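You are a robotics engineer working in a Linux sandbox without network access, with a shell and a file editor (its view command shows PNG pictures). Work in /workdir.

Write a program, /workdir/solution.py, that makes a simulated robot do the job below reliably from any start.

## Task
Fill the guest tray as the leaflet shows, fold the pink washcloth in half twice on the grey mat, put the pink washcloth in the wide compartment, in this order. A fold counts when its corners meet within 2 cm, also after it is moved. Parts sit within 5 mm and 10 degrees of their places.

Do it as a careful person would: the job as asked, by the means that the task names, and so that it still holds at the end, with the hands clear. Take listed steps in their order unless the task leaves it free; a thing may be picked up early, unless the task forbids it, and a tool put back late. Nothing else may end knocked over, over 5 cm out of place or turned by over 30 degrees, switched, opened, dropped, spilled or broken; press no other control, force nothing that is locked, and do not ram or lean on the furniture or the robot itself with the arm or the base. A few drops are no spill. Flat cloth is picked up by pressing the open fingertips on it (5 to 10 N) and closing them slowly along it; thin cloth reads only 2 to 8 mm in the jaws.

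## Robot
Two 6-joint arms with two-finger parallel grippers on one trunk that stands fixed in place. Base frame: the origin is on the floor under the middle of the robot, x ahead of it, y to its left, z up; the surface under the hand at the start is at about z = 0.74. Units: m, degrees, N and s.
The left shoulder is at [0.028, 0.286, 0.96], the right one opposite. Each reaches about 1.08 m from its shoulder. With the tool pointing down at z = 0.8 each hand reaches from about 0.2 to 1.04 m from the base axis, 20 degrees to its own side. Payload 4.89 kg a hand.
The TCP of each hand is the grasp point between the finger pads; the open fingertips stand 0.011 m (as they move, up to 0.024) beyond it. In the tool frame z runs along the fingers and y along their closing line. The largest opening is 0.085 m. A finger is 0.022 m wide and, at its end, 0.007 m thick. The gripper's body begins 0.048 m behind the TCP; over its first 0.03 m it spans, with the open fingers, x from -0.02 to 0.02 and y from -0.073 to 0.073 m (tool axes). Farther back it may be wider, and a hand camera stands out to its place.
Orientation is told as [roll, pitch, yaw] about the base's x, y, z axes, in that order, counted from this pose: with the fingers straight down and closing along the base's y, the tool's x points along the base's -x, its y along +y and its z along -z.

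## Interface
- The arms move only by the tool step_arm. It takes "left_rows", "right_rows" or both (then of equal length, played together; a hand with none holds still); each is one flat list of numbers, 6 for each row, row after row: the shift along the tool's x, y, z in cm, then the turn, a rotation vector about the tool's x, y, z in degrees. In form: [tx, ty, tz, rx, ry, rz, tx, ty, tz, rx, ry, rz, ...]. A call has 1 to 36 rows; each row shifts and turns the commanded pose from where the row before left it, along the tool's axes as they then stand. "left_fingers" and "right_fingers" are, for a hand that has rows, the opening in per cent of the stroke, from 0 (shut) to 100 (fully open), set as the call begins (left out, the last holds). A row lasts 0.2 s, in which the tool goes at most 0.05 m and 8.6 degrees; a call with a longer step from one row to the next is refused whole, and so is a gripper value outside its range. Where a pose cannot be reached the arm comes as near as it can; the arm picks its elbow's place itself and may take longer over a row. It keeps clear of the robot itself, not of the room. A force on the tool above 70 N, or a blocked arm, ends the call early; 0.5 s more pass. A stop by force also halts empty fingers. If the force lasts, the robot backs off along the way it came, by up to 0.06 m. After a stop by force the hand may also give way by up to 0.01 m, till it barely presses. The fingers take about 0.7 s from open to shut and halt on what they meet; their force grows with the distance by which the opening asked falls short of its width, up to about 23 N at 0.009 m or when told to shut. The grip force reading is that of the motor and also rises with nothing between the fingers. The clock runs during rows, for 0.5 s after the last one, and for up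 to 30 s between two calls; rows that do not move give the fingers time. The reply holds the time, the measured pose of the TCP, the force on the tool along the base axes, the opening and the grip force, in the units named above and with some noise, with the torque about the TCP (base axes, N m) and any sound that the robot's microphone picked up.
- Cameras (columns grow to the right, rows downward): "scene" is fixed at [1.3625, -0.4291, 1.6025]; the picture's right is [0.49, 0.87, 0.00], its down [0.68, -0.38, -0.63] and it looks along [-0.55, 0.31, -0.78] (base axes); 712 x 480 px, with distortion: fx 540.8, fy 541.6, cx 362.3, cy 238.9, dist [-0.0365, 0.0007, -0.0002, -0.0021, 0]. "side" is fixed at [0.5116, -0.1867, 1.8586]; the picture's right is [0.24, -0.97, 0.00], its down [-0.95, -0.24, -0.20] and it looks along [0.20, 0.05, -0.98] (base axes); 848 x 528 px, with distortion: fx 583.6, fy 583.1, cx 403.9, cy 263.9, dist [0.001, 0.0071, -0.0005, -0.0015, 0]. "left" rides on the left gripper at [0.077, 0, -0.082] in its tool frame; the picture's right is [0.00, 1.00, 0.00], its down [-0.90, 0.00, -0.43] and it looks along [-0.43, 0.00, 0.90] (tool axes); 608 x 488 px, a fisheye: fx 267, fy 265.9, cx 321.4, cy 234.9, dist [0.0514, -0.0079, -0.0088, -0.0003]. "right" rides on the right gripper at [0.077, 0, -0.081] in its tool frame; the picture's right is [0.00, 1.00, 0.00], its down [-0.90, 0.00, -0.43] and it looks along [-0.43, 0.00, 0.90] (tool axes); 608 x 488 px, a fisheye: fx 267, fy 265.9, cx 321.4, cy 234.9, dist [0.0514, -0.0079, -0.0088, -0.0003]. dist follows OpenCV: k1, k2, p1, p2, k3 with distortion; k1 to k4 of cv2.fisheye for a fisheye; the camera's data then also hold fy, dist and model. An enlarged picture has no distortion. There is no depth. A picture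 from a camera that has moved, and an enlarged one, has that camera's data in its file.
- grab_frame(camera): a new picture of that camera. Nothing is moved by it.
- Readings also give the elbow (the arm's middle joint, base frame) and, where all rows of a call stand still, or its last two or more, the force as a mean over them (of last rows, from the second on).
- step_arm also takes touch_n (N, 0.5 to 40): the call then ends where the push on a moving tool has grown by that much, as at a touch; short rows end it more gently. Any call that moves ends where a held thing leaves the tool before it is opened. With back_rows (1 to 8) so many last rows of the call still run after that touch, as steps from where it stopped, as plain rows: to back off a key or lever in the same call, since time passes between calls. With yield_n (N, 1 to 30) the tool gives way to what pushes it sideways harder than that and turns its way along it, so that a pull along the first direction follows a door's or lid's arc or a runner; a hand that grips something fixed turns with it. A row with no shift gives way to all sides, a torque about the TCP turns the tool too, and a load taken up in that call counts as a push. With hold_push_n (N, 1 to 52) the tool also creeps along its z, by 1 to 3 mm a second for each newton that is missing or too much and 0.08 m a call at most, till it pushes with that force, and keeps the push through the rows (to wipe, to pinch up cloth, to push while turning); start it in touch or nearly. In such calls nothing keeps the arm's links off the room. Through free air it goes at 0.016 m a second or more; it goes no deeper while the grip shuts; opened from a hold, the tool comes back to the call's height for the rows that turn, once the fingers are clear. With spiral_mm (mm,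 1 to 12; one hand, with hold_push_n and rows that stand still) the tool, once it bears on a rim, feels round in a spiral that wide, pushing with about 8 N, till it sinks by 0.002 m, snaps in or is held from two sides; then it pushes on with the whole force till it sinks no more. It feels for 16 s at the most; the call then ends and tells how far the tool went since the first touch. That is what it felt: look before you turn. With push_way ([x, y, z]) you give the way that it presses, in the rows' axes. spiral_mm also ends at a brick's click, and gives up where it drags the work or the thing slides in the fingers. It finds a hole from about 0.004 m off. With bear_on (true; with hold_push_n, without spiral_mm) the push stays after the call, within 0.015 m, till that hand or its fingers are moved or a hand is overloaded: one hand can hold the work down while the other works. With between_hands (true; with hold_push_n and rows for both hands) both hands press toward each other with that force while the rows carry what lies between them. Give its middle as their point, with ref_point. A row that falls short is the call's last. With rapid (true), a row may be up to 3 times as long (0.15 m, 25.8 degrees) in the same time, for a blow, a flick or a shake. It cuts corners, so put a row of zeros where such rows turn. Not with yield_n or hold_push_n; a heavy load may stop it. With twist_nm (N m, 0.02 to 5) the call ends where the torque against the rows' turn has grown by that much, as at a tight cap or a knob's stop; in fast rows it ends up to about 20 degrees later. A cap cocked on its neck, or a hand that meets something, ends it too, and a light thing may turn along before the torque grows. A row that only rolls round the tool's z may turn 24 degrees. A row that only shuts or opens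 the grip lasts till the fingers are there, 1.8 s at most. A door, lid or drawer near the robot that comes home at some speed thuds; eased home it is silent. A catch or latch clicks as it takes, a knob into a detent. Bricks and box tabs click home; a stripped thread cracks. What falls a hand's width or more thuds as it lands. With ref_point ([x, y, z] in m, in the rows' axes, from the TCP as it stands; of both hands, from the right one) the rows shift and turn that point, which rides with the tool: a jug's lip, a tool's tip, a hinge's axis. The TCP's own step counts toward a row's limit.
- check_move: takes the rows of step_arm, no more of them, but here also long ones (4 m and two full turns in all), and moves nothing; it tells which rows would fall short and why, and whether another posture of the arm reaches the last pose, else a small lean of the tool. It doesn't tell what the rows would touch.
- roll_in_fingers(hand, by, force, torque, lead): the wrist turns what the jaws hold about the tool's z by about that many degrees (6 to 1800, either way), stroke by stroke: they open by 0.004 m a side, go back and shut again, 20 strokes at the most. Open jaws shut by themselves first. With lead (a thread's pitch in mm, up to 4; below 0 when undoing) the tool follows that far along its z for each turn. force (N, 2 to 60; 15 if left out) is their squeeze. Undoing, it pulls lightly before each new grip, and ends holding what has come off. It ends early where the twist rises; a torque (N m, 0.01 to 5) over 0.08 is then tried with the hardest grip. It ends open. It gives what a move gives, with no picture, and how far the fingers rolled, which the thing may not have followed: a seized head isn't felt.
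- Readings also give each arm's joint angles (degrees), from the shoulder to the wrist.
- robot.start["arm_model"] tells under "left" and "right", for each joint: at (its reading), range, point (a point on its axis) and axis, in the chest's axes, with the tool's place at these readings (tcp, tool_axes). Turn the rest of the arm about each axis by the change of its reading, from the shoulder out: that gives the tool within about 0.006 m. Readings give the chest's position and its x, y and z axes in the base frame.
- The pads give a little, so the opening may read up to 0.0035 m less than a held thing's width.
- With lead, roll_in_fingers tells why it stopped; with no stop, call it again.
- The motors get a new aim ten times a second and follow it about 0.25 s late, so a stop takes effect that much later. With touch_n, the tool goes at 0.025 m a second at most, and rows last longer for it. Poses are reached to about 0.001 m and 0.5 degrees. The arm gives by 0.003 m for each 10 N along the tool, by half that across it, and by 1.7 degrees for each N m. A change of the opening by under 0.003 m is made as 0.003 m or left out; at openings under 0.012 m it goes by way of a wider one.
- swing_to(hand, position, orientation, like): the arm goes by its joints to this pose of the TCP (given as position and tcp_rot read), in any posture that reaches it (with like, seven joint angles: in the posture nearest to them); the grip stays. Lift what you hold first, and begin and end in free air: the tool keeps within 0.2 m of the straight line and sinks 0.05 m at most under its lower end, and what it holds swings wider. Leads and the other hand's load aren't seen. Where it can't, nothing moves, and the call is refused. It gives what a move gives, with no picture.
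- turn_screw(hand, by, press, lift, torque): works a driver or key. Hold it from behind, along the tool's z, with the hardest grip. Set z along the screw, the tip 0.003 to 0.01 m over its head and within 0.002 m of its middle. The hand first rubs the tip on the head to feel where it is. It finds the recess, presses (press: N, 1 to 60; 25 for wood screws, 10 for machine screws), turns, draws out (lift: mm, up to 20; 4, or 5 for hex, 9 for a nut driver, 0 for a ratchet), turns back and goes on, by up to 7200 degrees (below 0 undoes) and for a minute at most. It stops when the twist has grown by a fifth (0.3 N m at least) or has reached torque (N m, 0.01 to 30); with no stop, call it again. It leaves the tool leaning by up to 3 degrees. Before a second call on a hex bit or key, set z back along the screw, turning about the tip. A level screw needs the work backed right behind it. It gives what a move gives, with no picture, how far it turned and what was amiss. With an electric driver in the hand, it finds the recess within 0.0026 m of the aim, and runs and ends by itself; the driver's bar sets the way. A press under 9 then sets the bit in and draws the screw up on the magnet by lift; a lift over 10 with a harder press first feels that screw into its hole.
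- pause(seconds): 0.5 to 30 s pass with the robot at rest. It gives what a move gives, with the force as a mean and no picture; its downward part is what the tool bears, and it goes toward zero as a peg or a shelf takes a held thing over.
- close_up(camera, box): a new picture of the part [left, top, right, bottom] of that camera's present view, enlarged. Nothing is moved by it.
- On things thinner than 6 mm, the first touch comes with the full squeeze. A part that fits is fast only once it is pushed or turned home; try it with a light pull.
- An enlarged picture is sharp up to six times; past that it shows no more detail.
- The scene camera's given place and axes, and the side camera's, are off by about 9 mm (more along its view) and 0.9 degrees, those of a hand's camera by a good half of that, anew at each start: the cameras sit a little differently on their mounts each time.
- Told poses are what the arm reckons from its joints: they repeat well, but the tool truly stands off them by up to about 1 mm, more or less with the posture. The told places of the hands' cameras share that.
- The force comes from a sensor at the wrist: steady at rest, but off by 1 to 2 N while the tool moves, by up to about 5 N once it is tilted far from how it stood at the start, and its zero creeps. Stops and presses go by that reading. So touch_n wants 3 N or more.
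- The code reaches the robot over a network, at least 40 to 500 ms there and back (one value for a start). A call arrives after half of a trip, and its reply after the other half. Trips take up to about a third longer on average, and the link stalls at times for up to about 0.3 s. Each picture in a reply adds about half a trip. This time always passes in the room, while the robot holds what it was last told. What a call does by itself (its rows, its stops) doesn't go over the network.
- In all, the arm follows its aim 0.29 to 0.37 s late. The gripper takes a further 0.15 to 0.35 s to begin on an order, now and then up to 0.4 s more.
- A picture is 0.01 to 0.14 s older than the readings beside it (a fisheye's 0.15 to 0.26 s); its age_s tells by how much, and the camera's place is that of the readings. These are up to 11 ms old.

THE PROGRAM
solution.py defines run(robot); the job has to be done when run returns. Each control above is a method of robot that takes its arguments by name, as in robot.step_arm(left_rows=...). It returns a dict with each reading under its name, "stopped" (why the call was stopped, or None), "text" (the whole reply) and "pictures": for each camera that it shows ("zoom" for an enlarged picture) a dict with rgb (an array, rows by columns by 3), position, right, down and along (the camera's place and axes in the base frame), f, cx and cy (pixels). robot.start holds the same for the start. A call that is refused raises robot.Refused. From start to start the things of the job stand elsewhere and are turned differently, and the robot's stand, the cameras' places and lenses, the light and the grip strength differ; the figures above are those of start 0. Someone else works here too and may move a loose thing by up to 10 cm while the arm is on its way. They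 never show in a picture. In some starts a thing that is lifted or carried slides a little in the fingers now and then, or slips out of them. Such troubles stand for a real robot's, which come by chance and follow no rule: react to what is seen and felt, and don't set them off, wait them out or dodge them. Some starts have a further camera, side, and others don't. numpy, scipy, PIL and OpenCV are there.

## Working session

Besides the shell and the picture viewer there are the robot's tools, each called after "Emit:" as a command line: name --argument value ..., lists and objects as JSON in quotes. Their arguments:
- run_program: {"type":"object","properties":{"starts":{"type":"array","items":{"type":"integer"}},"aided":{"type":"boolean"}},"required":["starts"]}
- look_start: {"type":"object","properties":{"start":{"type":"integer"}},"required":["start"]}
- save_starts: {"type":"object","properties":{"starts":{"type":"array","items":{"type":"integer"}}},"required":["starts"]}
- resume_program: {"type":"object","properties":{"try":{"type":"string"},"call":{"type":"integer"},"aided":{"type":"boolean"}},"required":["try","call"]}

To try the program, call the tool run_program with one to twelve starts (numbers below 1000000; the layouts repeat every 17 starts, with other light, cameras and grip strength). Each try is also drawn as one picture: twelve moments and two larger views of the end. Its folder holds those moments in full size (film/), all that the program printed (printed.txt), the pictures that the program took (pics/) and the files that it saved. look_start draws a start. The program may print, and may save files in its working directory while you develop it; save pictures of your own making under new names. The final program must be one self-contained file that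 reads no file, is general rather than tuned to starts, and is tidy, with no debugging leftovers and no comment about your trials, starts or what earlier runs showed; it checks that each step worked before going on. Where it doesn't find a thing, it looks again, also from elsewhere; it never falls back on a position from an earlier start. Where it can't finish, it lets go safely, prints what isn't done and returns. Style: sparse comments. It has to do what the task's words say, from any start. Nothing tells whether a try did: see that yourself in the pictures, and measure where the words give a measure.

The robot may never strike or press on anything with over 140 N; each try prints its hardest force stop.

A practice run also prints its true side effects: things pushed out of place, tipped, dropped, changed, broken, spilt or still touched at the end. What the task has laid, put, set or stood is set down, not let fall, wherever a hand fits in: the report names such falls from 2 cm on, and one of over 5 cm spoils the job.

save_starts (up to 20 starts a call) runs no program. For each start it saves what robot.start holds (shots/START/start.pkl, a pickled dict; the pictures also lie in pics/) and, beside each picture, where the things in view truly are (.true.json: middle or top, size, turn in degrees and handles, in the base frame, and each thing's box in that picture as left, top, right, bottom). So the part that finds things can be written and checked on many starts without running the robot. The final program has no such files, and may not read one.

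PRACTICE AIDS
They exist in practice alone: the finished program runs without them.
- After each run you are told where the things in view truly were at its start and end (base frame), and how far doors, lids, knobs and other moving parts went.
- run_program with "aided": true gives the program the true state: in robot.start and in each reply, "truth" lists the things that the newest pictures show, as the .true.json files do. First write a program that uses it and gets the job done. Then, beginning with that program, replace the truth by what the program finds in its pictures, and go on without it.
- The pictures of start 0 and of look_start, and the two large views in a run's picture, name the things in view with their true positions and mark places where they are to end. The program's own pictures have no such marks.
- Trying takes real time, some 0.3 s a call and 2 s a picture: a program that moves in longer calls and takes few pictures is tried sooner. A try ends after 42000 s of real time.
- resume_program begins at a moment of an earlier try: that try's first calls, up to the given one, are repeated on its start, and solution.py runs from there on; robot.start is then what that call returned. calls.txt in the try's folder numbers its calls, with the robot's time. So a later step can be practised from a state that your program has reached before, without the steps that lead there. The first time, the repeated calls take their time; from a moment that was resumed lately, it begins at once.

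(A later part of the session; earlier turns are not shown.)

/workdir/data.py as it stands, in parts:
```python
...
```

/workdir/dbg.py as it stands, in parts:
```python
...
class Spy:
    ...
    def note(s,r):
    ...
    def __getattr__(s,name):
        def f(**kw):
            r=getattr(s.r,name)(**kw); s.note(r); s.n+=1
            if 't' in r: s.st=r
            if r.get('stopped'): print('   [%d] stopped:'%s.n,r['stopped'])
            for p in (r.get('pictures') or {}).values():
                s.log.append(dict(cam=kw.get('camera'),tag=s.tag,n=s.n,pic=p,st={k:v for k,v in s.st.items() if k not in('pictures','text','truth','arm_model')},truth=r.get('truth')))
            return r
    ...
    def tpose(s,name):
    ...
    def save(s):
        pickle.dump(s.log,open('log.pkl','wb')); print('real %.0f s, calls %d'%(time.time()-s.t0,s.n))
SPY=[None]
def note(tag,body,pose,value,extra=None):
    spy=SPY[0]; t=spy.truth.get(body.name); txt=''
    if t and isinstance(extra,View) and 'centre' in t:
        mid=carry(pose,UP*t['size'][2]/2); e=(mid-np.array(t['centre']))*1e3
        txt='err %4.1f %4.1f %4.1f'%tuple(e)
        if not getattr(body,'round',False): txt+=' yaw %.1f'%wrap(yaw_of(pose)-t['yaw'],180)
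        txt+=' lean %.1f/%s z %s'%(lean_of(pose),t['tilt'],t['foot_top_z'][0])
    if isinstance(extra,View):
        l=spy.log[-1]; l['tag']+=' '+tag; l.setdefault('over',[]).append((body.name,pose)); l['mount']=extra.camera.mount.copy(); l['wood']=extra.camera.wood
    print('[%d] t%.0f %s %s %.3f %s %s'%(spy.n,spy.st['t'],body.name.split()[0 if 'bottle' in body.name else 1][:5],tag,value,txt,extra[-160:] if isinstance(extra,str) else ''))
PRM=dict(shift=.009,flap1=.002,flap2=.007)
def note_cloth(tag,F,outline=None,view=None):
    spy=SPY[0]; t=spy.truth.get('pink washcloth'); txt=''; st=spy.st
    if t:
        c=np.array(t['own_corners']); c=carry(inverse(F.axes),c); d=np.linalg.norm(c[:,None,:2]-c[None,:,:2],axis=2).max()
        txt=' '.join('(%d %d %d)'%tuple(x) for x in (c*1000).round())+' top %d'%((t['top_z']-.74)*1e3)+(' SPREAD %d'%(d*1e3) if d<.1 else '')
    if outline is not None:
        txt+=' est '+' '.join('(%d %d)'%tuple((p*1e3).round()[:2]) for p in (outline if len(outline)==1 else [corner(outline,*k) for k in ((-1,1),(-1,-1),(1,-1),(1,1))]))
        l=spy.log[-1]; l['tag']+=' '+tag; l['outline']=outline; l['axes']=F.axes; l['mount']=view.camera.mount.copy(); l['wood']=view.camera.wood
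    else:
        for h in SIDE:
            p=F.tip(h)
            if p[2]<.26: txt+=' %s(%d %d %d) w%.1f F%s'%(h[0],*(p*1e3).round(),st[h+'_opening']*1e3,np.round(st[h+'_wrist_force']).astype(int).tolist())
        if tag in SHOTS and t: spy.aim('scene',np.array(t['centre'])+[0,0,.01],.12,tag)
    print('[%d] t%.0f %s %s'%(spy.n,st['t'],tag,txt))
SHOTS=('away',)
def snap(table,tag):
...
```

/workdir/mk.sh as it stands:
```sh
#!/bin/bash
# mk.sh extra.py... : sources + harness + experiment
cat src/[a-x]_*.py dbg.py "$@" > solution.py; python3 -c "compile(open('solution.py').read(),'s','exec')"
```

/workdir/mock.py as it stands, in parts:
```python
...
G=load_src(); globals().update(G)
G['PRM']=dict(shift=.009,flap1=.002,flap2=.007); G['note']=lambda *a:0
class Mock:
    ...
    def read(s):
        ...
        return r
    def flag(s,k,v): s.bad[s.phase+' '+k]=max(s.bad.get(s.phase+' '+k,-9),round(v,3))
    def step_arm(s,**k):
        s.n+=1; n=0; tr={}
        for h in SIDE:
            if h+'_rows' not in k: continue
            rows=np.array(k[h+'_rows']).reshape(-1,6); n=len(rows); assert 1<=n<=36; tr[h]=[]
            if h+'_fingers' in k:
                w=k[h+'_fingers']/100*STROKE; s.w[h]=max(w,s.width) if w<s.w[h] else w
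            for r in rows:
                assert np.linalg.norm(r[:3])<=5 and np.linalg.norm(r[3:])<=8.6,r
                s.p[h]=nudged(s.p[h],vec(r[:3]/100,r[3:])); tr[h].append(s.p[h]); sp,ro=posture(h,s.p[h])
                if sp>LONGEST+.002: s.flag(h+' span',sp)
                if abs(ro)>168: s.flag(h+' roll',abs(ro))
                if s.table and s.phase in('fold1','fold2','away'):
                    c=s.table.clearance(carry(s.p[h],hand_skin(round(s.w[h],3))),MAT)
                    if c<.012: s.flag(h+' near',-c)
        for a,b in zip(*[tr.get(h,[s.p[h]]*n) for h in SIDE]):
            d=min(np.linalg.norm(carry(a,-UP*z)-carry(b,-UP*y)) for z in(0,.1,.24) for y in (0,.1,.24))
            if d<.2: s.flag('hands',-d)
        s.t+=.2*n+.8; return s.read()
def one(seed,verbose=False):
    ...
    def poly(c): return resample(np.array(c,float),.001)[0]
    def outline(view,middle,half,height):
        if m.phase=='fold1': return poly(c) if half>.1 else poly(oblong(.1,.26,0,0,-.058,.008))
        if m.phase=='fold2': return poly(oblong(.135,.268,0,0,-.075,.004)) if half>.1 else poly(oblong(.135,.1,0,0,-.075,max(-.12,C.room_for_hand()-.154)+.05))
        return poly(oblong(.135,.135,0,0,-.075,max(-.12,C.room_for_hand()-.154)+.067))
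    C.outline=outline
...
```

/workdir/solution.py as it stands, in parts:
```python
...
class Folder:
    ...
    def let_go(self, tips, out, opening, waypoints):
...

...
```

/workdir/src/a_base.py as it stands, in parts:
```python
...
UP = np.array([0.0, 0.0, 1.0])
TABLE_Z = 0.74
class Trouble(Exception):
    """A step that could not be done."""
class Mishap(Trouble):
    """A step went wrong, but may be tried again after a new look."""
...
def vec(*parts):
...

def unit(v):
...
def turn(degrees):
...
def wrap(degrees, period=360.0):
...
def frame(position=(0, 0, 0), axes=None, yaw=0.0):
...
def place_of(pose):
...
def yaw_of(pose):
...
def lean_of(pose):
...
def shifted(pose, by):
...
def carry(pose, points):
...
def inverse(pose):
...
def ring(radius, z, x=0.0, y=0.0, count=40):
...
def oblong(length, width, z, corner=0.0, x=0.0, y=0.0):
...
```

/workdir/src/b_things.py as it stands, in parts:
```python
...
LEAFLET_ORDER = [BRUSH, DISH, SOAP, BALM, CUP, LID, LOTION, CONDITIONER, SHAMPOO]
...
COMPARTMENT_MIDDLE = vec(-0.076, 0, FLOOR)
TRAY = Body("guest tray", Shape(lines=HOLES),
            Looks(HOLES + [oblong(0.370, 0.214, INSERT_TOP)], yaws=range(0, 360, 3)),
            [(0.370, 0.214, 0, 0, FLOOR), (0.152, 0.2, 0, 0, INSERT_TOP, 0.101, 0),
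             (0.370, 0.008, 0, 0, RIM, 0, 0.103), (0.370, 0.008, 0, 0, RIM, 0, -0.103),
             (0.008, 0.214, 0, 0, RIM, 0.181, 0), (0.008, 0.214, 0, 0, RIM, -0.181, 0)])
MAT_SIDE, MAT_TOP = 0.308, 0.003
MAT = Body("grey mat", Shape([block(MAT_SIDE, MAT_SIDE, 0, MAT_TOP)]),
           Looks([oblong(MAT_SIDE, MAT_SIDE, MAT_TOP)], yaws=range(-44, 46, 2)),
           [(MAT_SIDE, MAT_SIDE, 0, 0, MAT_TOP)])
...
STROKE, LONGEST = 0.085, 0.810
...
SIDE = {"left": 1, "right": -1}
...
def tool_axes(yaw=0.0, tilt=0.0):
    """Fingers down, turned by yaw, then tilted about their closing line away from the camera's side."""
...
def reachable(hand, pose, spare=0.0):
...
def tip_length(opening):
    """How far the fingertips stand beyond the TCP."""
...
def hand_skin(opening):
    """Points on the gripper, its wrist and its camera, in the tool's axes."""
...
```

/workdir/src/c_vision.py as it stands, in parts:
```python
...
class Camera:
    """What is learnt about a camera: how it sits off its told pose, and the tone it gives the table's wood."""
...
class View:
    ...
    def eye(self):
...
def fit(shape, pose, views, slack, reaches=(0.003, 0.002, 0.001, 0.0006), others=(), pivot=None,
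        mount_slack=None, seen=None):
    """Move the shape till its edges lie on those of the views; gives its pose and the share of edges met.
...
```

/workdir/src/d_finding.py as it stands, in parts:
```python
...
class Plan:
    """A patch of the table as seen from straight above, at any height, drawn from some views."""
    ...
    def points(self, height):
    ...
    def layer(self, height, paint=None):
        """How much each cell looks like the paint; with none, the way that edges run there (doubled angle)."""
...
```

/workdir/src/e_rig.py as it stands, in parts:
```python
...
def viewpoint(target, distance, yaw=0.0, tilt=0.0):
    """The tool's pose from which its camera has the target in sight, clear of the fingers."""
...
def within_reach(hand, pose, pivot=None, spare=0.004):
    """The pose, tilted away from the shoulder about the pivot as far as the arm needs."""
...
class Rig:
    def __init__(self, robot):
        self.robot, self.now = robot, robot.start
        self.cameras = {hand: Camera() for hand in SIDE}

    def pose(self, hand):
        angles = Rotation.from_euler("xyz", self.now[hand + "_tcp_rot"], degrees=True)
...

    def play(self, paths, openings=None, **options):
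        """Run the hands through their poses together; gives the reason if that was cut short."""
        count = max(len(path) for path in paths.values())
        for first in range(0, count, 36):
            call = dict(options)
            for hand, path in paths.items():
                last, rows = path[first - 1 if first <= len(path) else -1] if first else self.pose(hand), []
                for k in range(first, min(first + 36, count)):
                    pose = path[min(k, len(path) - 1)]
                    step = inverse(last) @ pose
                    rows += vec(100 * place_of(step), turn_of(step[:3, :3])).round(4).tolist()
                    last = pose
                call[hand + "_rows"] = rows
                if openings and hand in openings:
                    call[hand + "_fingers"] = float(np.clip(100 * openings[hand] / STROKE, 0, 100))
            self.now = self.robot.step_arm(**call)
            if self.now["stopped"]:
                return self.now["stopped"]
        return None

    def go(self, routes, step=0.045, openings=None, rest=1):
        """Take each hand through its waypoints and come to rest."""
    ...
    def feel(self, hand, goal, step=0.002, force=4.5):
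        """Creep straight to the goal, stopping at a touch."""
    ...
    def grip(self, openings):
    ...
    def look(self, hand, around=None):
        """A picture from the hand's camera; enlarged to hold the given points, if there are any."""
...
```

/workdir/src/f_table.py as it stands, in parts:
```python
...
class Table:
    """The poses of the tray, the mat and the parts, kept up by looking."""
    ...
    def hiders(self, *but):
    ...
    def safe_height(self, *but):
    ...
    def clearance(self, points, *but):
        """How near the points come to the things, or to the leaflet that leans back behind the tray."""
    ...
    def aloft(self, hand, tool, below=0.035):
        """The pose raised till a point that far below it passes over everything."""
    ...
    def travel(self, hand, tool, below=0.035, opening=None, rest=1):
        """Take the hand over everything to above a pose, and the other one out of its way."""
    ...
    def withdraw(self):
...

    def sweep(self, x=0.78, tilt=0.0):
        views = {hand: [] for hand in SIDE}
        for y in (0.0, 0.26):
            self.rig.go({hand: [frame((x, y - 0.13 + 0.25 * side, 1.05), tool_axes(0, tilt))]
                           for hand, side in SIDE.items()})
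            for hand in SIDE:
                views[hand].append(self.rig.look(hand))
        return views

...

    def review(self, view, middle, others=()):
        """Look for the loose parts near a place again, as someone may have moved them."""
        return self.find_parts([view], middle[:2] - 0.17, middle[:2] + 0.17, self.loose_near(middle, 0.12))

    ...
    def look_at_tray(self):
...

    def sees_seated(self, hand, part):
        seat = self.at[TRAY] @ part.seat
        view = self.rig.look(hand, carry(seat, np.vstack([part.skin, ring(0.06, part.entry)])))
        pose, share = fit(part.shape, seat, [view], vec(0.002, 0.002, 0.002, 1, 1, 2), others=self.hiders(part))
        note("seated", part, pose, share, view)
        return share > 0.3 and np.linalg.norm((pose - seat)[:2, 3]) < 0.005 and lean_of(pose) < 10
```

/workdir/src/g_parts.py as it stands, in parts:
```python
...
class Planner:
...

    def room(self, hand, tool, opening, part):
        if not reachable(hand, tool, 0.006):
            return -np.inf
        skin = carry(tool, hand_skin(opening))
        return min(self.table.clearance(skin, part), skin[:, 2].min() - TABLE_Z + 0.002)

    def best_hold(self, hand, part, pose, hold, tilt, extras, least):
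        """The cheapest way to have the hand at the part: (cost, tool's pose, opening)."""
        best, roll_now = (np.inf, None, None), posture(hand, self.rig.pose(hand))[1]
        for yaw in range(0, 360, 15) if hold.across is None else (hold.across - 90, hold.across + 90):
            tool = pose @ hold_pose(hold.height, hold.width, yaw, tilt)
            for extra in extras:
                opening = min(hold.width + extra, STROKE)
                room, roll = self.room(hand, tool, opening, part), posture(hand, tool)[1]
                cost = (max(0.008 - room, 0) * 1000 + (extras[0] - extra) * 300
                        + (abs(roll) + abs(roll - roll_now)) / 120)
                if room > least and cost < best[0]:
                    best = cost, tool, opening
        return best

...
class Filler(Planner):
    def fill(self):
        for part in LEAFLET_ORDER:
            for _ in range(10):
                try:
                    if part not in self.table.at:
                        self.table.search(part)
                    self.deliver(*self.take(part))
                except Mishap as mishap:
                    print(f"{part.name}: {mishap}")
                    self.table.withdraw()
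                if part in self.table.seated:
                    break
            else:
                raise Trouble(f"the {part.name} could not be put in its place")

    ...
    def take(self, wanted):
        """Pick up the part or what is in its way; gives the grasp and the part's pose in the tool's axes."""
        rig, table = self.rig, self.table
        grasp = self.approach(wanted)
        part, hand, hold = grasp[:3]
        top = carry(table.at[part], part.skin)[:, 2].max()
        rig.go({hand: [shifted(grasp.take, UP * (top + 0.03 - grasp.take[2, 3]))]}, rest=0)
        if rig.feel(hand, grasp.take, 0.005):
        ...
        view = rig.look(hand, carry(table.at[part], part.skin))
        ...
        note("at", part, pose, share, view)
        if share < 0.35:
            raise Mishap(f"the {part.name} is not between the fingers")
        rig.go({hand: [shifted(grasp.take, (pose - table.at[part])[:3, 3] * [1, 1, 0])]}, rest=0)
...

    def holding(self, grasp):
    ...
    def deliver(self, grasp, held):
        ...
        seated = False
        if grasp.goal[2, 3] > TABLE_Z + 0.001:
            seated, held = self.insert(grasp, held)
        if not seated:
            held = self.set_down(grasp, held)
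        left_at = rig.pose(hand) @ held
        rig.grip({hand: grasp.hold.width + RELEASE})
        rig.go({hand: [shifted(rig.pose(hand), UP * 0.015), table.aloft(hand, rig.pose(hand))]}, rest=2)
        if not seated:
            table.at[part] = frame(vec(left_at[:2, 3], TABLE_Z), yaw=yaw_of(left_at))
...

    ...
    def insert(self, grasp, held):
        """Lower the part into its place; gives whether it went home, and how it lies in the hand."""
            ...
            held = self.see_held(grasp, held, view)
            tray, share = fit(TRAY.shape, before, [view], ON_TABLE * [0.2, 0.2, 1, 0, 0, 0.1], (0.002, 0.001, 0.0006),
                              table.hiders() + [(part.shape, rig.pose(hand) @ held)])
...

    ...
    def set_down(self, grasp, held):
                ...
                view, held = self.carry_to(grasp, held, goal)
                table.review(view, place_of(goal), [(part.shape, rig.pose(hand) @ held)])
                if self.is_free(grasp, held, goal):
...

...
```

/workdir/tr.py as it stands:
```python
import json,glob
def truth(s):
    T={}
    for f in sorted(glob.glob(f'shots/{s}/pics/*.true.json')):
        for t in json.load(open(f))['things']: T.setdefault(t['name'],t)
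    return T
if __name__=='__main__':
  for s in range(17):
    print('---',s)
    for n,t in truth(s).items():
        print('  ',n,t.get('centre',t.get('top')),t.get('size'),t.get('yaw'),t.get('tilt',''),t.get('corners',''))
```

```bash
cd /workdir && cp -r src src_old1 && cat > src/h_cloth.py <<'E'


# ---------------------------------------------------------------- the washcloth

AHEAD, LEFT = np.eye(3)[:2]
FLAT, HALVED, QUARTERED = (0.26, 0.26), (0.135, 0.265), (0.14, 0.145)
LAST_FOOTHOLD = MAT_SIDE / 2 - 0.006


def corner(outline, x, y):
    """The outline's corner toward a diagonal; where layers differ, as far out as any of them reaches."""
    outward = outline * [x, y, 0]
    near = np.linalg.norm(outward - outward[outward.sum(axis=1).argmax()], axis=1) < 0.018
    return outward[near].max(axis=0) * [x, y, 0]


def edge(outline, at, out, half=0.011):
    """How far out the outline reaches within a finger's width of the line through a point."""
    return (outline[np.abs((outline - at) @ np.cross(UP, out)) < half] @ out).max()


def foothold(rim, gap):
    """How far out the outer finger comes down: beside the cloth's rim, but not against the side of the mat."""
    return rim + gap if rim > MAT_SIDE / 2 + 0.02 else min(rim + gap, LAST_FOOTHOLD)


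def measures(outline, size):
    """Whether the outline is a rectangle of about that depth and width."""
    far_left, far_right, near_right, near_left = (corner(outline, *way) for way in ((1, 1), (1, -1), (-1, -1), (-1, 1)))
    sides = np.linalg.norm([[far_left - near_left, far_left - far_right],
                            [far_right - near_right, near_left - near_right]], axis=2)
    note_sides(sides)
    return np.abs(sides - size).max() < 0.022


class Folder:
    """Works in the mat's axes (x away from the robot, y to its left, z from the table up), later in the tray's."""

    def __init__(self, rig, table):
        self.rig, self.table = rig, table
        self.axes = self.mat = self.squared(table.at[MAT], 90)

    @staticmethod
    def squared(pose, period, yaw=0):
        return frame(vec(pose[:2, 3], TABLE_Z), yaw=wrap(yaw_of(pose) + yaw, period))

    def attempt(self, step):
        for _ in range(3):
            try:
                self.axes = self.mat
                return step()
            except Mishap as mishap:
                print(f"washcloth: {mishap}")
                self.table.let_go()
        raise Trouble("the washcloth could not be handled")

    def outline(self, view, middle, half, height):
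        """The outline of the largest pink patch around a point, taken to lie at that height."""
        middle = carry(self.axes, middle)[:2]
        plan = Plan([view], middle - half, middle + half, 0.001)
        mask = cv2.morphologyEx((plan.layer(height, "pink") > 0.5).astype(np.uint8), cv2.MORPH_OPEN, np.ones((3, 3)))
        loops = cv2.findContours(mask, cv2.RETR_EXTERNAL, cv2.CHAIN_APPROX_NONE)[0]
        if not loops or max(map(cv2.contourArea, loops)) < 600:
            raise Mishap("it is not in sight")
        columns, rows = max(loops, key=cv2.contourArea)[:, 0].T
        return carry(inverse(self.axes), plan.points(height)[rows, columns]) * [1, 1, 0]

    def glance(self, hand, middle, half, height):
        view = self.rig.look(hand, carry(self.axes, middle + oblong(2 * half, 2 * half, height)))
        outline = self.outline(view, middle, half, height)
        note_cloth("glance", self, outline, view)
        return outline

    def survey(self, hand, middle, size, height):
        """The outline of the whole cloth, which has to be of that size; if it isn't, another look is taken."""
        half = max(size) / 2 + 0.05
        for yaw, farther in ((0, 0), (25, 0.06), (-25, 0.06)):
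            target = carry(self.axes, middle)
            pose = viewpoint(target, 0.2 + 0.8 * half + farther, yaw_of(self.axes) + yaw, 0)
            self.table.travel(hand, within_reach(hand, pose, target), -1, STROKE, rest=3)
            outline = self.glance(hand, middle, half + farther, height)
            if measures(outline, size):
                return outline
            middle = outline.mean(axis=0)
        raise Trouble("the washcloth does not lie as it should")

    def tool(self, hand, tip, out, lean, opening=0.0, level=False):
        """Fingertips at a point, closing along out, the outer finger lower by lean; tilted as the reach needs."""
        axes = turn(np.cross(UP, out) * lean) @ tool_axes(-90 if out[0] else 0)
        poses = [self.axes @ frame(tip, turn(out * tilt) @ axes) @ frame(-UP * tip_length(opening))
                 for tilt in sorted(range(-24, 25), key=abs)]
        if level:
            return next((pose for pose in poses if reachable(hand, pose, 0.004)), poses[0])
        return within_reach(hand, poses[0], carry(self.axes, tip))

    def tip(self, hand):
        return carry(inverse(self.axes) @ self.rig.pose(hand), UP * tip_length(self.rig.opening(hand)))

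    def hover(self, spots, out, opening, lean):
        table = self.table
        self.rig.go({hand: [table.aloft(hand, self.rig.pose(hand)),
                            table.aloft(hand, self.tool(hand, spot, out, lean, opening, True))]
                     for hand, spot in spots.items()}, openings=dict.fromkeys(spots, opening), rest=3)

    def work_jaws(self, hands, way, openings, **options):
        """Take the jaws through some openings, moving the hands so that the finger opposite to way stays put."""
        rig, way = self.rig, self.axes[:3, :3] @ way
        for before, after in zip(openings, openings[1:]):
            stop = rig.play({hand: [shifted(rig.pose(hand), way * (after - before) / 2)] * 2 for hand in hands},
                            dict.fromkeys(hands, after), **options)
            if stop and "hold_push_n" in options:
                raise Mishap(stop)

    def pinch(self, spots, out, opening, lean, steps, thickness):
        """Press the open fingertips on the cloth's edge and close them; with steps, the inner one stays put."""
        rig = self.rig
        tools = {hand: self.tool(hand, spot, out, lean, opening, True) for hand, spot in spots.items()}
        rig.go({hand: [shifted(tool, UP * 0.03), tool @ frame(-UP * 0.004 - UP * 0.001 * lean)]
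                for hand, tool in tools.items()})
        rig.play({hand: [rig.pose(hand)] * 7 for hand in spots}, hold_push_n=7)
        note_cloth("press", self)
        self.work_jaws(spots, out, np.linspace(opening, 0.008, steps + 1), hold_push_n=7)
        rig.play({hand: [rig.pose(hand)] * (2 if steps else 5) for hand in spots}, dict.fromkeys(spots, 0), hold_push_n=7)
        note_cloth("shut", self)
        if not all(thickness[0] < rig.opening(hand) < thickness[1] for hand in spots):
            self.release(spots, out, opening)
            raise Mishap("it was not pinched")

    def draw(self, tips, out, waypoints, step=0.025, rest=1):
        """Carry the held edge: the waypoints are (way outward from the tips, height, lean)."""
        self.rig.go({hand: [self.tool(hand, tip + out * way + UP * height, out, lean) for way, height, lean in waypoints]
                     for hand, tip in tips.items()}, step, rest=rest)
        if any(self.rig.opening(hand) < 0.0015 for hand in tips):
            raise Mishap("it slipped out")

    def release(self, hands, way, opening):
        """Let the pinched flap unroll along way while the other finger stays on the cloth, then rise."""
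        rig = self.rig
        note_cloth("down", self)
        self.work_jaws(hands, way, np.linspace(max(map(rig.opening, hands)), opening, 4))
        note_cloth("open", self)
        rig.go({hand: [within_reach(hand, shifted(rig.pose(hand), UP * 0.09))] for hand in hands}, 0.02)
        note_cloth("away", self)

    def first_fold(self):
        """Both hands draw the cloth nearer by its near corners, then lay those on the far ones.

        The top layer goes a little to the right, as the second fold will push it out to the left.
        """
        out, opening, inset = -AHEAD, 0.04, 0.02

        def spot(outline, side):
            at = corner(outline, -1, side) - LEFT * side * inset
            return vec(opening / 2 - foothold(edge(outline, at, out), 0.006), at[1], 0.006)

        whole = self.survey("left", UP * 0, FLAT, 0.006)
        spots = {hand: spot(whole, side) for hand, side in SIDE.items()}
        self.hover(spots, out, opening, 4)
        flaps = {}
        for hand, side in SIDE.items():
            outline = self.glance(hand, corner(whole, -1, side), 0.05, 0.006)
            if np.linalg.norm(corner(outline, -1, side) - corner(whole, -1, side)) > 0.015:
                raise Mishap("it has been moved")
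            spots[hand] = spot(outline, side)
            flaps[hand] = spots[hand][0] + opening / 2 - corner(outline, -1, side)[0]
        self.pinch(spots, out, opening, 4, 0, (0.002, 0.009))
        half = np.linalg.norm(self.tip("left") - self.tip("right")) / 2
        tips = {hand: vec(-0.008, 0.006 + side * half, 0) for hand, side in SIDE.items()}
        start = np.mean([spot[0] for spot in spots.values()])
        self.draw(tips, out, [(-0.005 - start, 0.06, 4), (0.186, 0.12, 4)], rest=3)
        note_cloth("dragged", self)
        far = {hand: corner(self.glance(hand, tips[hand] + LEFT * side * inset, 0.055, 0.006), 1, side)
               for hand, side in SIDE.items()}
        middle, along = (far["left"] + far["right"]) / 2 - LEFT * PRM['shift'], unit(far["left"] - far["right"])
        tips = {hand: middle + along * side * half + out * (flaps[hand] + PRM['flap1']) for hand, side in SIDE.items()}
        self.draw(tips, out, [(0.1, 0.125, 10), (0, PRM['z1'], 20)])
        self.release(SIDE, -out, 0.06)

    def second_fold(self):
        """The left hand draws the doubled cloth to the left, then lays its left edge on its right one."""
        out, opening, inset = LEFT, 0.048, 0.06
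        outline = self.survey("left", AHEAD * -0.07, HALVED, 0.009)
        far_left = corner(outline, 1, 1)
        spot = far_left - AHEAD * inset
        inner = foothold(edge(outline, spot, out), 0.006) - opening
        spots, flap = {"left": vec(spot[0], inner + opening / 2, 0.007)}, far_left[1] - inner
        self.hover(spots, out, opening, 8)
        self.pinch(spots, out, opening, 8, 4, (0.005, 0.014))
        right = -edge(outline, spot, -out)
        tips = {"left": vec(spot[0], max(right + 0.008, self.room_for_hand() - MAT_SIDE / 2), 0)}
        self.draw(tips, out, [(inner - right, 0.022, 8)], 0.02)
        note_cloth("dragged", self)
        self.draw(tips, out, [(inner - right - 0.03, 0.075, 4), (0.135, 0.12, 0)], rest=3)
        far_right = corner(self.glance("left", tips["left"] + vec(inset - 0.02, -0.02, 0), 0.06, 0.017), 1, -1)
        tips = {"left": far_right + vec(-inset + PRM['x2'], flap + PRM['flap2'], 0)}
        self.draw(tips, out, [(0, PRM['z2'], 10)])
        self.release(tips, -out, 0.066)

    def room_for_hand(self):
        """How far in from the mat's right side the cloth has to lie for the right hand to take it there."""
        for margin in np.arange(0.03, 0.15, 0.005):
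            tool = self.tool("right", vec(-0.06, margin + 0.022 - MAT_SIDE / 2, 0.01), -LEFT, 12, 0.062, True)
            if self.table.clearance(carry(tool, hand_skin(0.062)), MAT) > 0.015:
                break
        return margin

    def put_away(self):
        """The right hand takes the stack by its open side and draws it, toward the robot, into the compartment."""
        table, out, opening = self.table, -LEFT, 0.062
        table.look_at_tray()
        outline = self.survey("right", vec(-0.07, self.room_for_hand() - 0.085, 0), QUARTERED, 0.018)
        spot = corner(outline, 1, -1) - AHEAD * 0.05
        spot[1] = opening / 2 - foothold(edge(outline, spot, out), 0.008)
        spots, tips = {"right": spot + UP * 0.01}, {"right": spot}
        self.hover(spots, out, opening, 12)
        self.pinch(spots, out, opening, 12, 4, (0.009, 0.02))
        compartment = self.squared(table.at[TRAY] @ frame(COMPARTMENT_MIDDLE), 180, 90)
        behind = compartment[1, 3] < table.at[TRAY][1, 3]
        height = table.safe_height() + 0.11 - TABLE_Z if behind else 0.17
        self.draw(tips, out, [(-0.045, 0.09, 12), (-0.06, height, 15)])
        note_cloth("up", self)
        self.axes, out = compartment, -AHEAD
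        tips = {"right": LEFT * -0.013}
        self.draw(tips, out, [(-0.09, height, 20)], 0.03)
        self.draw(tips, out, [(-0.09, 0.125, 20), (-0.045, 0.1, 15), (-0.005, 0.065, 12)], 0.02, 0)
        self.draw(tips, out, [(0.015, 0.03, 12), (0.028, 0.017, 12)], 0.01)
        self.release(tips, out, 0.056)
        if np.abs(self.survey("right", UP * 0, QUARTERED, 0.02)).max() > 0.105:
            raise Trouble("the washcloth hangs over the compartment's rim")
E
python3 - <<'E'
import re
s=open('src/f_table.py').read()
s=s.replace('''    def sweep(self''','''    def let_go(self):
        """Lower whatever a hand still holds till it rests on something, open the hand and rise."""
        rig = self.rig
        for hand in SIDE:
            if rig.holds_something(hand):
                pose = rig.pose(hand)
                rig.feel(hand, shifted(pose, UP * min(TABLE_Z + 0.04 - pose[2, 3], 0)), 0.005)
                rig.grip({hand: min(rig.opening(hand) + 0.02, STROKE)})
        self.withdraw()

    def sweep(self''',1)
s=s.replace("def review(self, view, middle, others=()):","def review(self, view, middle):")
a=s.index("    def sees_seated")
s=s[:a]+'''    def sees_seated(self, hand, part):
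        """Whether the part shows in its place, from where the hand is or else from beside it."""
        seat = self.at[TRAY] @ part.seat
        for yaw in (None, 40, -40):
            if yaw:
                self.travel(hand, within_reach(hand, viewpoint(place_of(seat), 0.25, yaw, 10), place_of(seat)),
                            opening=STROKE, rest=3)
            view = self.rig.look(hand, carry(seat, np.vstack([part.skin, ring(0.06, part.entry)])))
            pose, share = fit(part.shape, seat, [view], vec(0.002, 0.002, 0.002, 1, 1, 2), others=self.hiders(part))
            note("seated", part, pose, share, view)
            if share > 0.4 and np.linalg.norm((pose - seat)[:3, 3]) < 0.005 and lean_of(pose) < 10:
                return True
        return False
'''
open('src/f_table.py','w').write(s)

s=open('src/e_rig.py').read()
s=s.replace('''        self.cameras = {hand: Camera() for hand in SIDE}
''','''        self.cameras = {hand: Camera() for hand in SIDE}
        self.asked = dict.fromkeys(SIDE, STROKE)
''')
s=s.replace('''    def play(self''','''    def holds_something(self, hand):
        return self.opening(hand) > self.asked[hand] + 0.003

    def play(self''',1)
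s=s.replace('''                    call[hand + "_fingers"] =''','''                    self.asked[hand] = openings[hand]
                    call[hand + "_fingers"] =''')
open('src/e_rig.py','w').write(s)

s=open('src/g_parts.py').read()
s=s.replace('''    def room(self, hand, tool, opening, part):
        if not reachable(hand, tool, 0.006):''','''    def room(self, hand, tool, opening, part, spare=0.001):
        if not reachable(hand, tool, spare):''')
s=s.replace("room, roll = self.room(hand, tool, opening, part), posture","room, roll = self.room(hand, tool, opening, part, 0.009), posture")
s=s.replace("if share < 0.35:\n            raise Mishap(f\"the {part.name} is not between","if share < 0.5:\n            raise Mishap(f\"the {part.name} is not between")
s=s.replace("ON_TABLE * [0.2, 0.2, 1, 0, 0, 0.1], (0.002, 0.001, 0.0006)","ON_TABLE * [0.07, 0.07, 0.5, 0, 0, 0.05], (0.002, 0.001, 0.0006)")
s=s.replace("table.review(view, place_of(goal), [(part.shape, rig.pose(hand) @ held)])","table.review(view, place_of(goal))")
s=s.replace('''                    print(f"{part.name}: {mishap}")
                    self.table.withdraw()''','''                    print(f"{part.name}: {mishap}")
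                    self.table.let_go()''')
s=s.replace('''        if grasp.goal[2, 3] > TABLE_Z + 0.001:
            seated, held = self.insert(grasp, held)
''','''        if grasp.goal[2, 3] > TABLE_Z + 0.001:
            try:
                seated, held = self.insert(grasp, held)
            except Mishap as mishap:
                if not self.holding(grasp):
                    raise
                print(f"{part.name}: {mishap}")
''')
open('src/g_parts.py','w').write(s)

s=open('dbg.py').read()
s=s.replace("PRM=dict(shift=.009,flap1=.002,flap2=.007)","PRM=dict(shift=.009,flap1=.001,z1=.02,flap2=.009,z2=.03,x2=-.002)\ndef note_sides(s): print('   sides',(s*1e3).round().astype(int).ravel().tolist())")
open('dbg.py','w').write(s)
s=open('mock.py').read()
s=s.replace("G['PRM']=dict(shift=.009,flap1=.002,flap2=.007);","G['PRM']=dict(shift=.009,flap1=.001,z1=.02,flap2=.009,z2=.03,x2=-.002); G['note_sides']=lambda s:0; G['measures']=lambda *a:True;")
s=s.replace("return poly(c) if half>.1 else poly(oblong(.1,.26,0,0,-.058,.008))","return poly(c) if half>.1 or middle[0]<-.08 else poly(oblong(.1,.26,0,0,-.058,.008))")
s=s.replace("        return poly(oblong(.135,.135,0,0,-.075,max","        if C.axes is not C.mat: return poly(oblong(.135,.135,0))\n        return poly(oblong(.135,.135,0,0,-.075,max")
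open('mock.py','w').write(s)
E
time python3 mock.py
```

```text
0 t 260 369 n 175 margin 0.030 {'fold1shut': 'l4 r4', 'fold2shut': 'l8', 'awayshut': 'r12'} {'away right near': np.float64(-0.006)}
1 t 239 349 n 163 margin 0.030 {'fold1shut': 'l4 r4', 'fold2shut': 'l8', 'awayshut': 'r12'} {'away right near': np.float64(-0.006)}
2 t 237 347 n 163 margin 0.030 {'fold1shut': 'l4 r4', 'fold2shut': 'l8', 'awayshut': 'r12'} {'away right near': np.float64(-0.006)}
3 t 264 374 n 175 margin 0.030 {'fold1shut': 'l4 r4', 'fold2shut': 'l8', 'awayshut': 'r12'} {'away right near': np.float64(-0.006)}
4 t 261 370 n 175 margin 0.030 {'fold1shut': 'l4 r4', 'fold2shut': 'l8', 'awayshut': 'r12'} {'away right near': np.float64(-0.006)}
5 t 238 348 n 163 margin 0.030 {'fold1shut': 'l4 r4', 'fold2shut': 'l8', 'awayshut': 'r12'} {'away right span': np.float64(0.818), 'away right near': np.float64(-0.006)}
6 t 242 352 n 163 margin 0.035 {'fold1shut': 'l4 r4', 'fold2shut': 'l8', 'awayshut': 'r12'} {'away right near': np.float64(-0.006)}
7 t 264 374 n 175 margin 0.030 {'fold1shut': 'l4 r4', 'fold2shut': 'l8', 'awayshut': 'r12'} {'away right near': np.float64(-0.006)}
8 t 268 378 n 175 margin 0.030 {'fold1shut': 'l4 r4', 'fold2shut': 'l8', 'awayshut': 'r12'} {'away right near': np.float64(-0.006)}
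9 t 239 348 n 163 margin 0.030 {'fold1shut': 'l4 r4', 'fold2shut': 'l8', 'awayshut': 'r12'} {'away right near': np.float64(-0.006)}
10 t 230 341 n 163 margin 0.030 {'fold1shut': 'l4 r4', 'fold2shut': 'l8', 'awayshut': 'r12'} {'away right near': np.float64(-0.006)}
11 t 263 373 n 175 margin 0.030 {'fold1shut': 'l4 r4', 'fold2shut': 'l8', 'awayshut': 'r12'} {'away right near': np.float64(-0.006)}
12 t 230 339 n 163 margin 0.030 {'fold1shut': 'l4 r4', 'fold2shut': 'l8', 'awayshut': 'r12'} {'away right span': np.float64(0.815), 'away right near': np.float64(-0.006)}
13 t 232 342 n 163 margin 0.030 {'fold1shut': 'l4 r4', 'fold2shut': 'l8', 'awayshut': 'r12'} {'away right near': np.float64(-0.006)}
14 t 264 374 n 175 margin 0.030 {'fold1shut': 'l4 r4', 'fold2shut': 'l8', 'awayshut': 'r12'} {'away right span': np.float64(0.818), 'away right near': np.float64(-0.006)}
15 t 273 385 n 177 margin 0.030 {'fold1shut': 'l4 r6', 'fold2shut': 'l8', 'awayshut': 'r19'} {'fold1 right span': np.float64(0.828), 'away right span': np.float64(0.816), 'away right near': np.float64(-0.006)}
16 t 237 347 n 163 margin 0.030 {'fold1shut': 'l4 r4', 'fold2shut': 'l8', 'awayshut': 'r12'} {'away right span': np.float64(0.818), 'away right near': np.float64(-0.006)}
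real	0m33.191s
user	0m33.169s
sys	0m0.088s
```

```bash
cd /workdir && python3 - <<'E'
s=open('src/h_cloth.py').read()
s=s.replace('''            stop = rig.play({hand: [shifted(rig.pose(hand), way * (after - before) / 2)] * 2 for hand in hands},
                            dict.fromkeys(hands, after), **options)
''','''            poses = {hand: shifted(rig.pose(hand), way * (after - before) / 2) for hand in hands}
            paths = {hand: [within_reach(hand, pose, carry(pose, UP * tip_length(after)), 0)] * 2
                     for hand, pose in poses.items()}
            stop = rig.play(paths, dict.fromkeys(hands, after), **options)
''')
open('src/h_cloth.py','w').write(s)
s=open('mock.py').read()
s=s.replace("s.flag(h+' span',sp)","s.flag(h+' span@%d'%s.n,sp)").replace("round(v,3))","float(round(v,3)))")
open('mock.py','w').write(s)
E
python3 mock.py "[5,12,15]"
```

```text
5 t 238 348 n 163 margin 0.030 {'fold1shut': 'l4 r4', 'fold2shut': 'l8', 'awayshut': 'r14'} {'away right near': -0.006}
12 t 230 339 n 163 margin 0.030 {'fold1shut': 'l4 r4', 'fold2shut': 'l8', 'awayshut': 'r13'} {'away right near': -0.006}
15 t 273 385 n 177 margin 0.030 {'fold1shut': 'l4 r6', 'fold2shut': 'l8', 'awayshut': 'r21'} {'away right near': -0.006}
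```

```bash
cd /workdir && cat > f2.py <<'E'

def run(robot):
    spy=SPY[0]=Spy(robot); rig=Rig(spy); table=Table(rig)
    try:
        table.survey(); print('survey',spy.n,spy.st['t'],[b.name for b in LEAFLET_ORDER if b not in table.at], 'mat err',((table.at[MAT]-spy.tpose('grey mat'))[:2,3]*1e3).round(1)); snap(table,'survey')
        Filler(rig,table).fill(); snap(table,'filled')
        F=Folder(rig,table); F.attempt(F.first_fold); snap(table,'fold1'); F.attempt(F.second_fold); snap(table,'fold2'); F.attempt(F.put_away)
    except Trouble as e: print('TROUBLE',e)
    finally: spy.save()
E
python3 - <<'E'
s=open('dbg.py').read()
# keep the routine lines out of the reply: only notable ones are printed
s=s.replace("if r.get('stopped'): print('   [%d] stopped:'%s.n,r['stopped'])","if r.get('stopped'): log('   [%d] stopped: %s'%(s.n,r['stopped'][:150]),'as much as was asked' not in r['stopped'] and 'sank' not in r['stopped'])")
s=s.replace("    print('[%d] t%.0f %s %s %.3f %s %s'%(spy.n,spy.st['t'],body.name.split()[0 if 'bottle' in body.name else 1][:5],tag,value,txt,extra[-160:] if isinstance(extra,str) else ''))",
"    odd=tag=='spiral' or (tag in('at','held','tray','seated') and value<.55) or (tag=='review' and value>.015)\n    log('[%d] t%.0f %s %s %.3f %s'%(spy.n,spy.st['t'],body.name.split()[0 if 'bottle' in body.name else 1][:5],tag,value,txt),odd)")
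s=s.replace("    print('[%d] t%.0f %s %s'%(spy.n,st['t'],tag,txt))","    log('[%d] t%.0f %s %s'%(spy.n,st['t'],tag,txt),tag in LOUD)")
s=s.replace("SPY=[None]","SPY=[None]; LOUD=('glance','away','shut')\ndef log(t,loud):\n    open('notes.txt','a').write(t+'\\n')\n    if loud: print(t)")
open('dbg.py','w').write(s)
E
./mk.sh f2.py
```

```text
(no output)
```

Emit:
run_program --starts '[36,44]' --aided true

```text
start 36: the program ran to its end; ended at 413 s after 239 calls; force stops 0; side effects: none; picture: runs/023_start36/film.png
truly, at the start (base frame, m): guest tray middle [0.912, -0.295, 0.754], turned -91.0 degrees; travel shampoo bottle middle [0.699, 0.065, 0.781], turned 146.0 degrees; travel conditioner bottle middle [0.733, -0.054, 0.781], turned -156.0 degrees; travel lotion bottle middle [0.725, 0.156, 0.781], turned -86.0 degrees; nail brush middle [0.744, -0.363, 0.754], turned 8.0 degrees; lip balm middle [0.713, 0.219, 0.768], turned 100.0 degrees; rinsing cup middle [0.743, -0.118, 0.778], turned -89.0 degrees; soap dish middle [0.708, -0.212, 0.751], turned -17.0 degrees; guest soap middle [0.733, -0.295, 0.751], turned -93.0 degrees; cup lid middle [0.743, -0.487, 0.753], turned 163.0 degrees; pink washcloth middle [0.943, 0.105, 0.746], its own corners [[0.803, 0.234, 0.746], [0.811, -0.025, 0.746], [1.074, -0.02, 0.746], [1.065, 0.24, 0.746]], 100% lying open; grey mat top [0.935, 0.095, 0.743], turned -90.0 degrees; wide compartment top [0.913, -0.219, 0.746], turned -91.0 degrees
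truly, at the end (base frame, m): guest tray middle [0.912, -0.295, 0.754], turned -91.0 degrees; travel shampoo bottle middle [0.982, -0.35, 0.787], turned 99.0 degrees; travel conditioner bottle middle [0.98, -0.397, 0.787], turned 142.0 degrees; travel lotion bottle middle [0.978, -0.446, 0.787], turned -133.0 degrees; nail brush middle [0.929, -0.375, 0.76], turned 89.0 degrees; lip balm middle [0.927, -0.446, 0.774], turned 40.0 degrees; rinsing cup middle [0.858, -0.358, 0.784], turned -151.0 degrees; soap dish middle [0.858, -0.432, 0.757], turned -91.0 degrees; guest soap middle [0.856, -0.433, 0.769], turned -91.0 degrees; cup lid middle [0.86, -0.357, 0.828], turned 176.0 degrees; pink washcloth middle [0.903, -0.219, 0.759], its own corners [[0.837, -0.273, 0.758], [0.833, -0.277, 0.751], [0.847, -0.284, 0.749], [0.839, -0.268, 0.768]], 27% lying open; grey mat top [0.935, 0.095, 0.743], turned -90.0 degrees; wide compartment top [0.913, -0.219, 0.746], turned -91.0 degrees; leaflet middle [1.219, -0.253, 0.873], turned -94.0 degrees
survey 18 33.0 [] mat err [-0.1  0.3]
STATE survey call 18
STATE filled call 180
[182] t298 glance (-132 138 6) (-124 -121 6) (139 -115 6) (130 145 6) top 9 est (-130 140) (-122 -120) (140 -116) (133 144)
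   sides [263, 260, 262, 260]
[184] t304 glance (-132 138 6) (-124 -121 6) (139 -115 6) (130 145 6) top 9 est (-131 138) (-125 90) (-80 90) (-80 136)
[185] t304 glance (-132 138 6) (-124 -121 6) (139 -115 6) (130 145 6) top 9 est (-120 -71) (-123 -121) (-72 -119) (-72 -71)
[188] t311 shut (-114 137 9) (-108 -121 8) (129 -115 6) (119 144 6) top 20 l(-112 118 5) w4.9 F[5, 0, 8] r(-107 -101 5) w4.3 F[2, 0, 8]
[190] t315 glance (-196 135 120) (-196 -124 120) (-8 -123 6) (-11 137 6) top 131 est (-63 131) (-63 80) (-7 80) (-9 135)
[191] t315 glance (-196 135 120) (-196 -124 120) (-8 -123 6) (-11 137 6) top 131 est (-63 -68) (-63 -125) (-7 -123) (-7 -68)
[197] t325 away (-4 125 16) (-15 -132 20) (-8 -123 6) (-11 137 6) top 20 l(-20 106 115) w60.5 F[-1, 2, 0] r(-17 -112 114) w60.5 F[0, 1, 0]
STATE fold1 call 197
[199] t331 glance (-4 125 16) (-15 -132 20) (-8 -123 6) (-11 137 6) top 20 est (-134 131) (-137 -134) (-9 -134) (-2 135)
   sides [132, 269, 128, 265]
[207] t346 shut (-19 116 34) (-15 -132 20) (-8 -123 6) (-34 126 6) top 41 l(-61 91 7) w8.9 F[-1, 2, 6]
[210] t351 glance (-3 11 150) (-14 -130 19) (-7 -121 6) (-33 45 119) top 150 est (-82 -84) (-82 -125) (-13 -129) (-13 -83)
[216] t360 away (-20 -129 19) (-12 -130 16) (-7 -121 6) (-30 -126 26) top 37 SPREAD 23 l(-74 -101 127) w66.4 F[0, 0, 0]
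STATE fold2 call 216
[220] t369 glance (-20 -129 19) (-12 -130 16) (-7 -121 6) (-30 -126 26) top 37 SPREAD 23 est (-136 3) (-149 -129) (-14 -129) (5 -1)
   sides [141, 130, 135, 133]
[228] t386 shut (-26 -99 29) (-23 -107 22) (-18 -105 19) (-34 -77 66) top 66 SPREAD 32 r(-63 -77 12) w13.5 F[1, -3, 8]
[237] t407 away (-75 -56 18) (-79 -60 11) (-65 -67 9) (-73 -51 28) top 39 SPREAD 17 r(-51 -12 111) w55.9 F[2, 0, -1]
[239] t412 glance (-75 -56 18) (-79 -60 11) (-65 -67 9) (-73 -51 28) top 39 SPREAD 17 est (-80 66) (-80 -65) (56 -72) (59 68)
   sides [139, 141, 137, 131]
real 1362 s, calls 239

start 44: the program ran to its end; ended at 405 s after 239 calls; force stops 0; side effects: none; picture: runs/023_start44/film.png
truly, at the start (base frame, m): guest tray middle [0.843, -0.342, 0.754], turned 88.0 degrees; travel shampoo bottle middle [0.65, 0.13, 0.781], turned 52.0 degrees; travel conditioner bottle middle [0.863, -0.012, 0.781], turned -127.0 degrees; travel lotion bottle middle [0.81, -0.08, 0.781], turned 118.0 degrees; nail brush middle [0.689, -0.009, 0.754], turned 6.0 degrees; lip balm middle [0.678, 0.304, 0.768], turned -77.0 degrees; rinsing cup middle [0.939, -0.09, 0.778], turned 139.0 degrees; soap dish middle [0.675, -0.087, 0.751], turned 15.0 degrees; guest soap middle [0.678, -0.205, 0.751], turned -70.0 degrees; cup lid middle [0.673, -0.333, 0.753], turned -33.0 degrees; pink washcloth middle [0.894, 0.201, 0.746], its own corners [[0.749, 0.325, 0.746], [0.767, 0.066, 0.746], [1.029, 0.081, 0.746], [1.011, 0.34, 0.746]], 100% lying open; grey mat top [0.885, 0.195, 0.743], turned -90.0 degrees; wide compartment top [0.841, -0.418, 0.746], turned 88.0 degrees
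truly, at the end (base frame, m): guest tray middle [0.843, -0.342, 0.754], turned 88.0 degrees; travel shampoo bottle middle [0.775, -0.288, 0.787], turned 66.0 degrees; travel conditioner bottle middle [0.776, -0.239, 0.787], turned -84.0 degrees; travel lotion bottle middle [0.778, -0.191, 0.787], turned 117.0 degrees; nail brush middle [0.828, -0.263, 0.76], turned -92.0 degrees; lip balm middle [0.83, -0.191, 0.774], turned -109.0 degrees; rinsing cup middle [0.897, -0.281, 0.784], turned 122.0 degrees; soap dish middle [0.9, -0.206, 0.757], turned 88.0 degrees; guest soap middle [0.899, -0.205, 0.769], turned -92.0 degrees; cup lid middle [0.898, -0.281, 0.828], turned -34.0 degrees; pink washcloth middle [0.83, -0.417, 0.758], its own corners [[0.763, -0.475, 0.76], [0.761, -0.478, 0.752], [0.77, -0.474, 0.749], [0.767, -0.47, 0.769]], 27% lying open; grey mat top [0.885, 0.195, 0.743], turned -90.0 degrees; wide compartment top [0.841, -0.418, 0.746], turned 88.0 degrees; leaflet middle [1.11, -0.213, 0.873], turned -90.0 degrees
survey 18 33.5 [] mat err [-0.2 -0. ]
STATE survey call 18
STATE filled call 180
[182] t286 glance (-135 130 6) (-118 -129 6) (144 -114 6) (127 145 6) top 9 est (-134 129) (-116 -128) (144 -114) (127 144)
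   sides [261, 259, 260, 258]
[184] t292 glance (-135 130 6) (-118 -129 6) (144 -114 6) (127 145 6) top 9 est (-135 129) (-127 79) (-84 79) (-84 129)
[185] t292 glance (-135 130 6) (-118 -129 6) (144 -114 6) (127 145 6) top 9 est (-115 -79) (-117 -129) (-66 -126) (-66 -79)
[188] t300 shut (-118 130 8) (-101 -128 8) (135 -115 6) (115 143 6) top 20 l(-116 109 5) w4.4 F[5, -2, 8] r(-100 -109 5) w4.4 F[5, 2, 7]
[190] t303 glance (-196 137 119) (-196 -122 119) (-9 -123 6) (-11 136 6) top 130 est (-63 130) (-63 80) (-8 80) (-11 135)
[191] t303 glance (-196 137 119) (-196 -122 119) (-9 -123 6) (-11 136 6) top 130 est (-63 -68) (-63 -124) (-8 -122) (-7 -68)
[197] t314 away (-5 126 17) (-7 -131 19) (-9 -123 6) (-12 136 6) top 20 l(-22 108 115) w60.4 F[0, -1, 0] r(-18 -112 115) w60.4 F[0, 0, 0]
STATE fold1 call 197
[199] t319 glance (-5 126 17) (-7 -131 19) (-9 -123 6) (-12 136 6) top 20 est (-135 131) (-133 -132) (-3 -133) (-3 134)
   sides [132, 267, 130, 263]
[207] t339 shut (-15 120 29) (-7 -131 19) (-9 -123 6) (-36 123 6) top 32 l(-62 90 7) w8.8 F[-3, 1, 7]
[210] t344 glance (-11 34 143) (-6 -129 19) (-8 -121 6) (-38 47 122) top 143 est (-83 -81) (-83 -124) (-6 -129) (-8 -82)
[216] t352 away (-12 -131 20) (-5 -129 16) (-8 -121 6) (-20 -126 26) top 38 SPREAD 15 l(-69 -99 127) w66.8 F[0, 0, 0]
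STATE fold2 call 216
[220] t361 glance (-12 -131 20) (-5 -129 16) (-8 -121 6) (-20 -126 26) top 38 SPREAD 15 est (-133 2) (-141 -127) (-8 -131) (7 2)
   sides [140, 134, 133, 129]
[228] t376 shut (-19 -99 36) (-15 -106 30) (-18 -102 22) (-27 -75 65) top 65 SPREAD 33 r(-57 -76 13) w13.3 F[1, -1, 8]
[237] t399 away (-76 -59 20) (-78 -62 12) (-69 -58 9) (-73 -54 29) top 38 SPREAD 10 r(-50 -13 111) w55.9 F[0, 0, -1]
[239] t404 glance (-76 -59 20) (-78 -62 12) (-69 -58 9) (-73 -54 29) top 38 SPREAD 10 est (-78 74) (-79 -62) (57 -69) (55 70)
   sides [134, 139, 136, 135]
real 1345 s, calls 239
```

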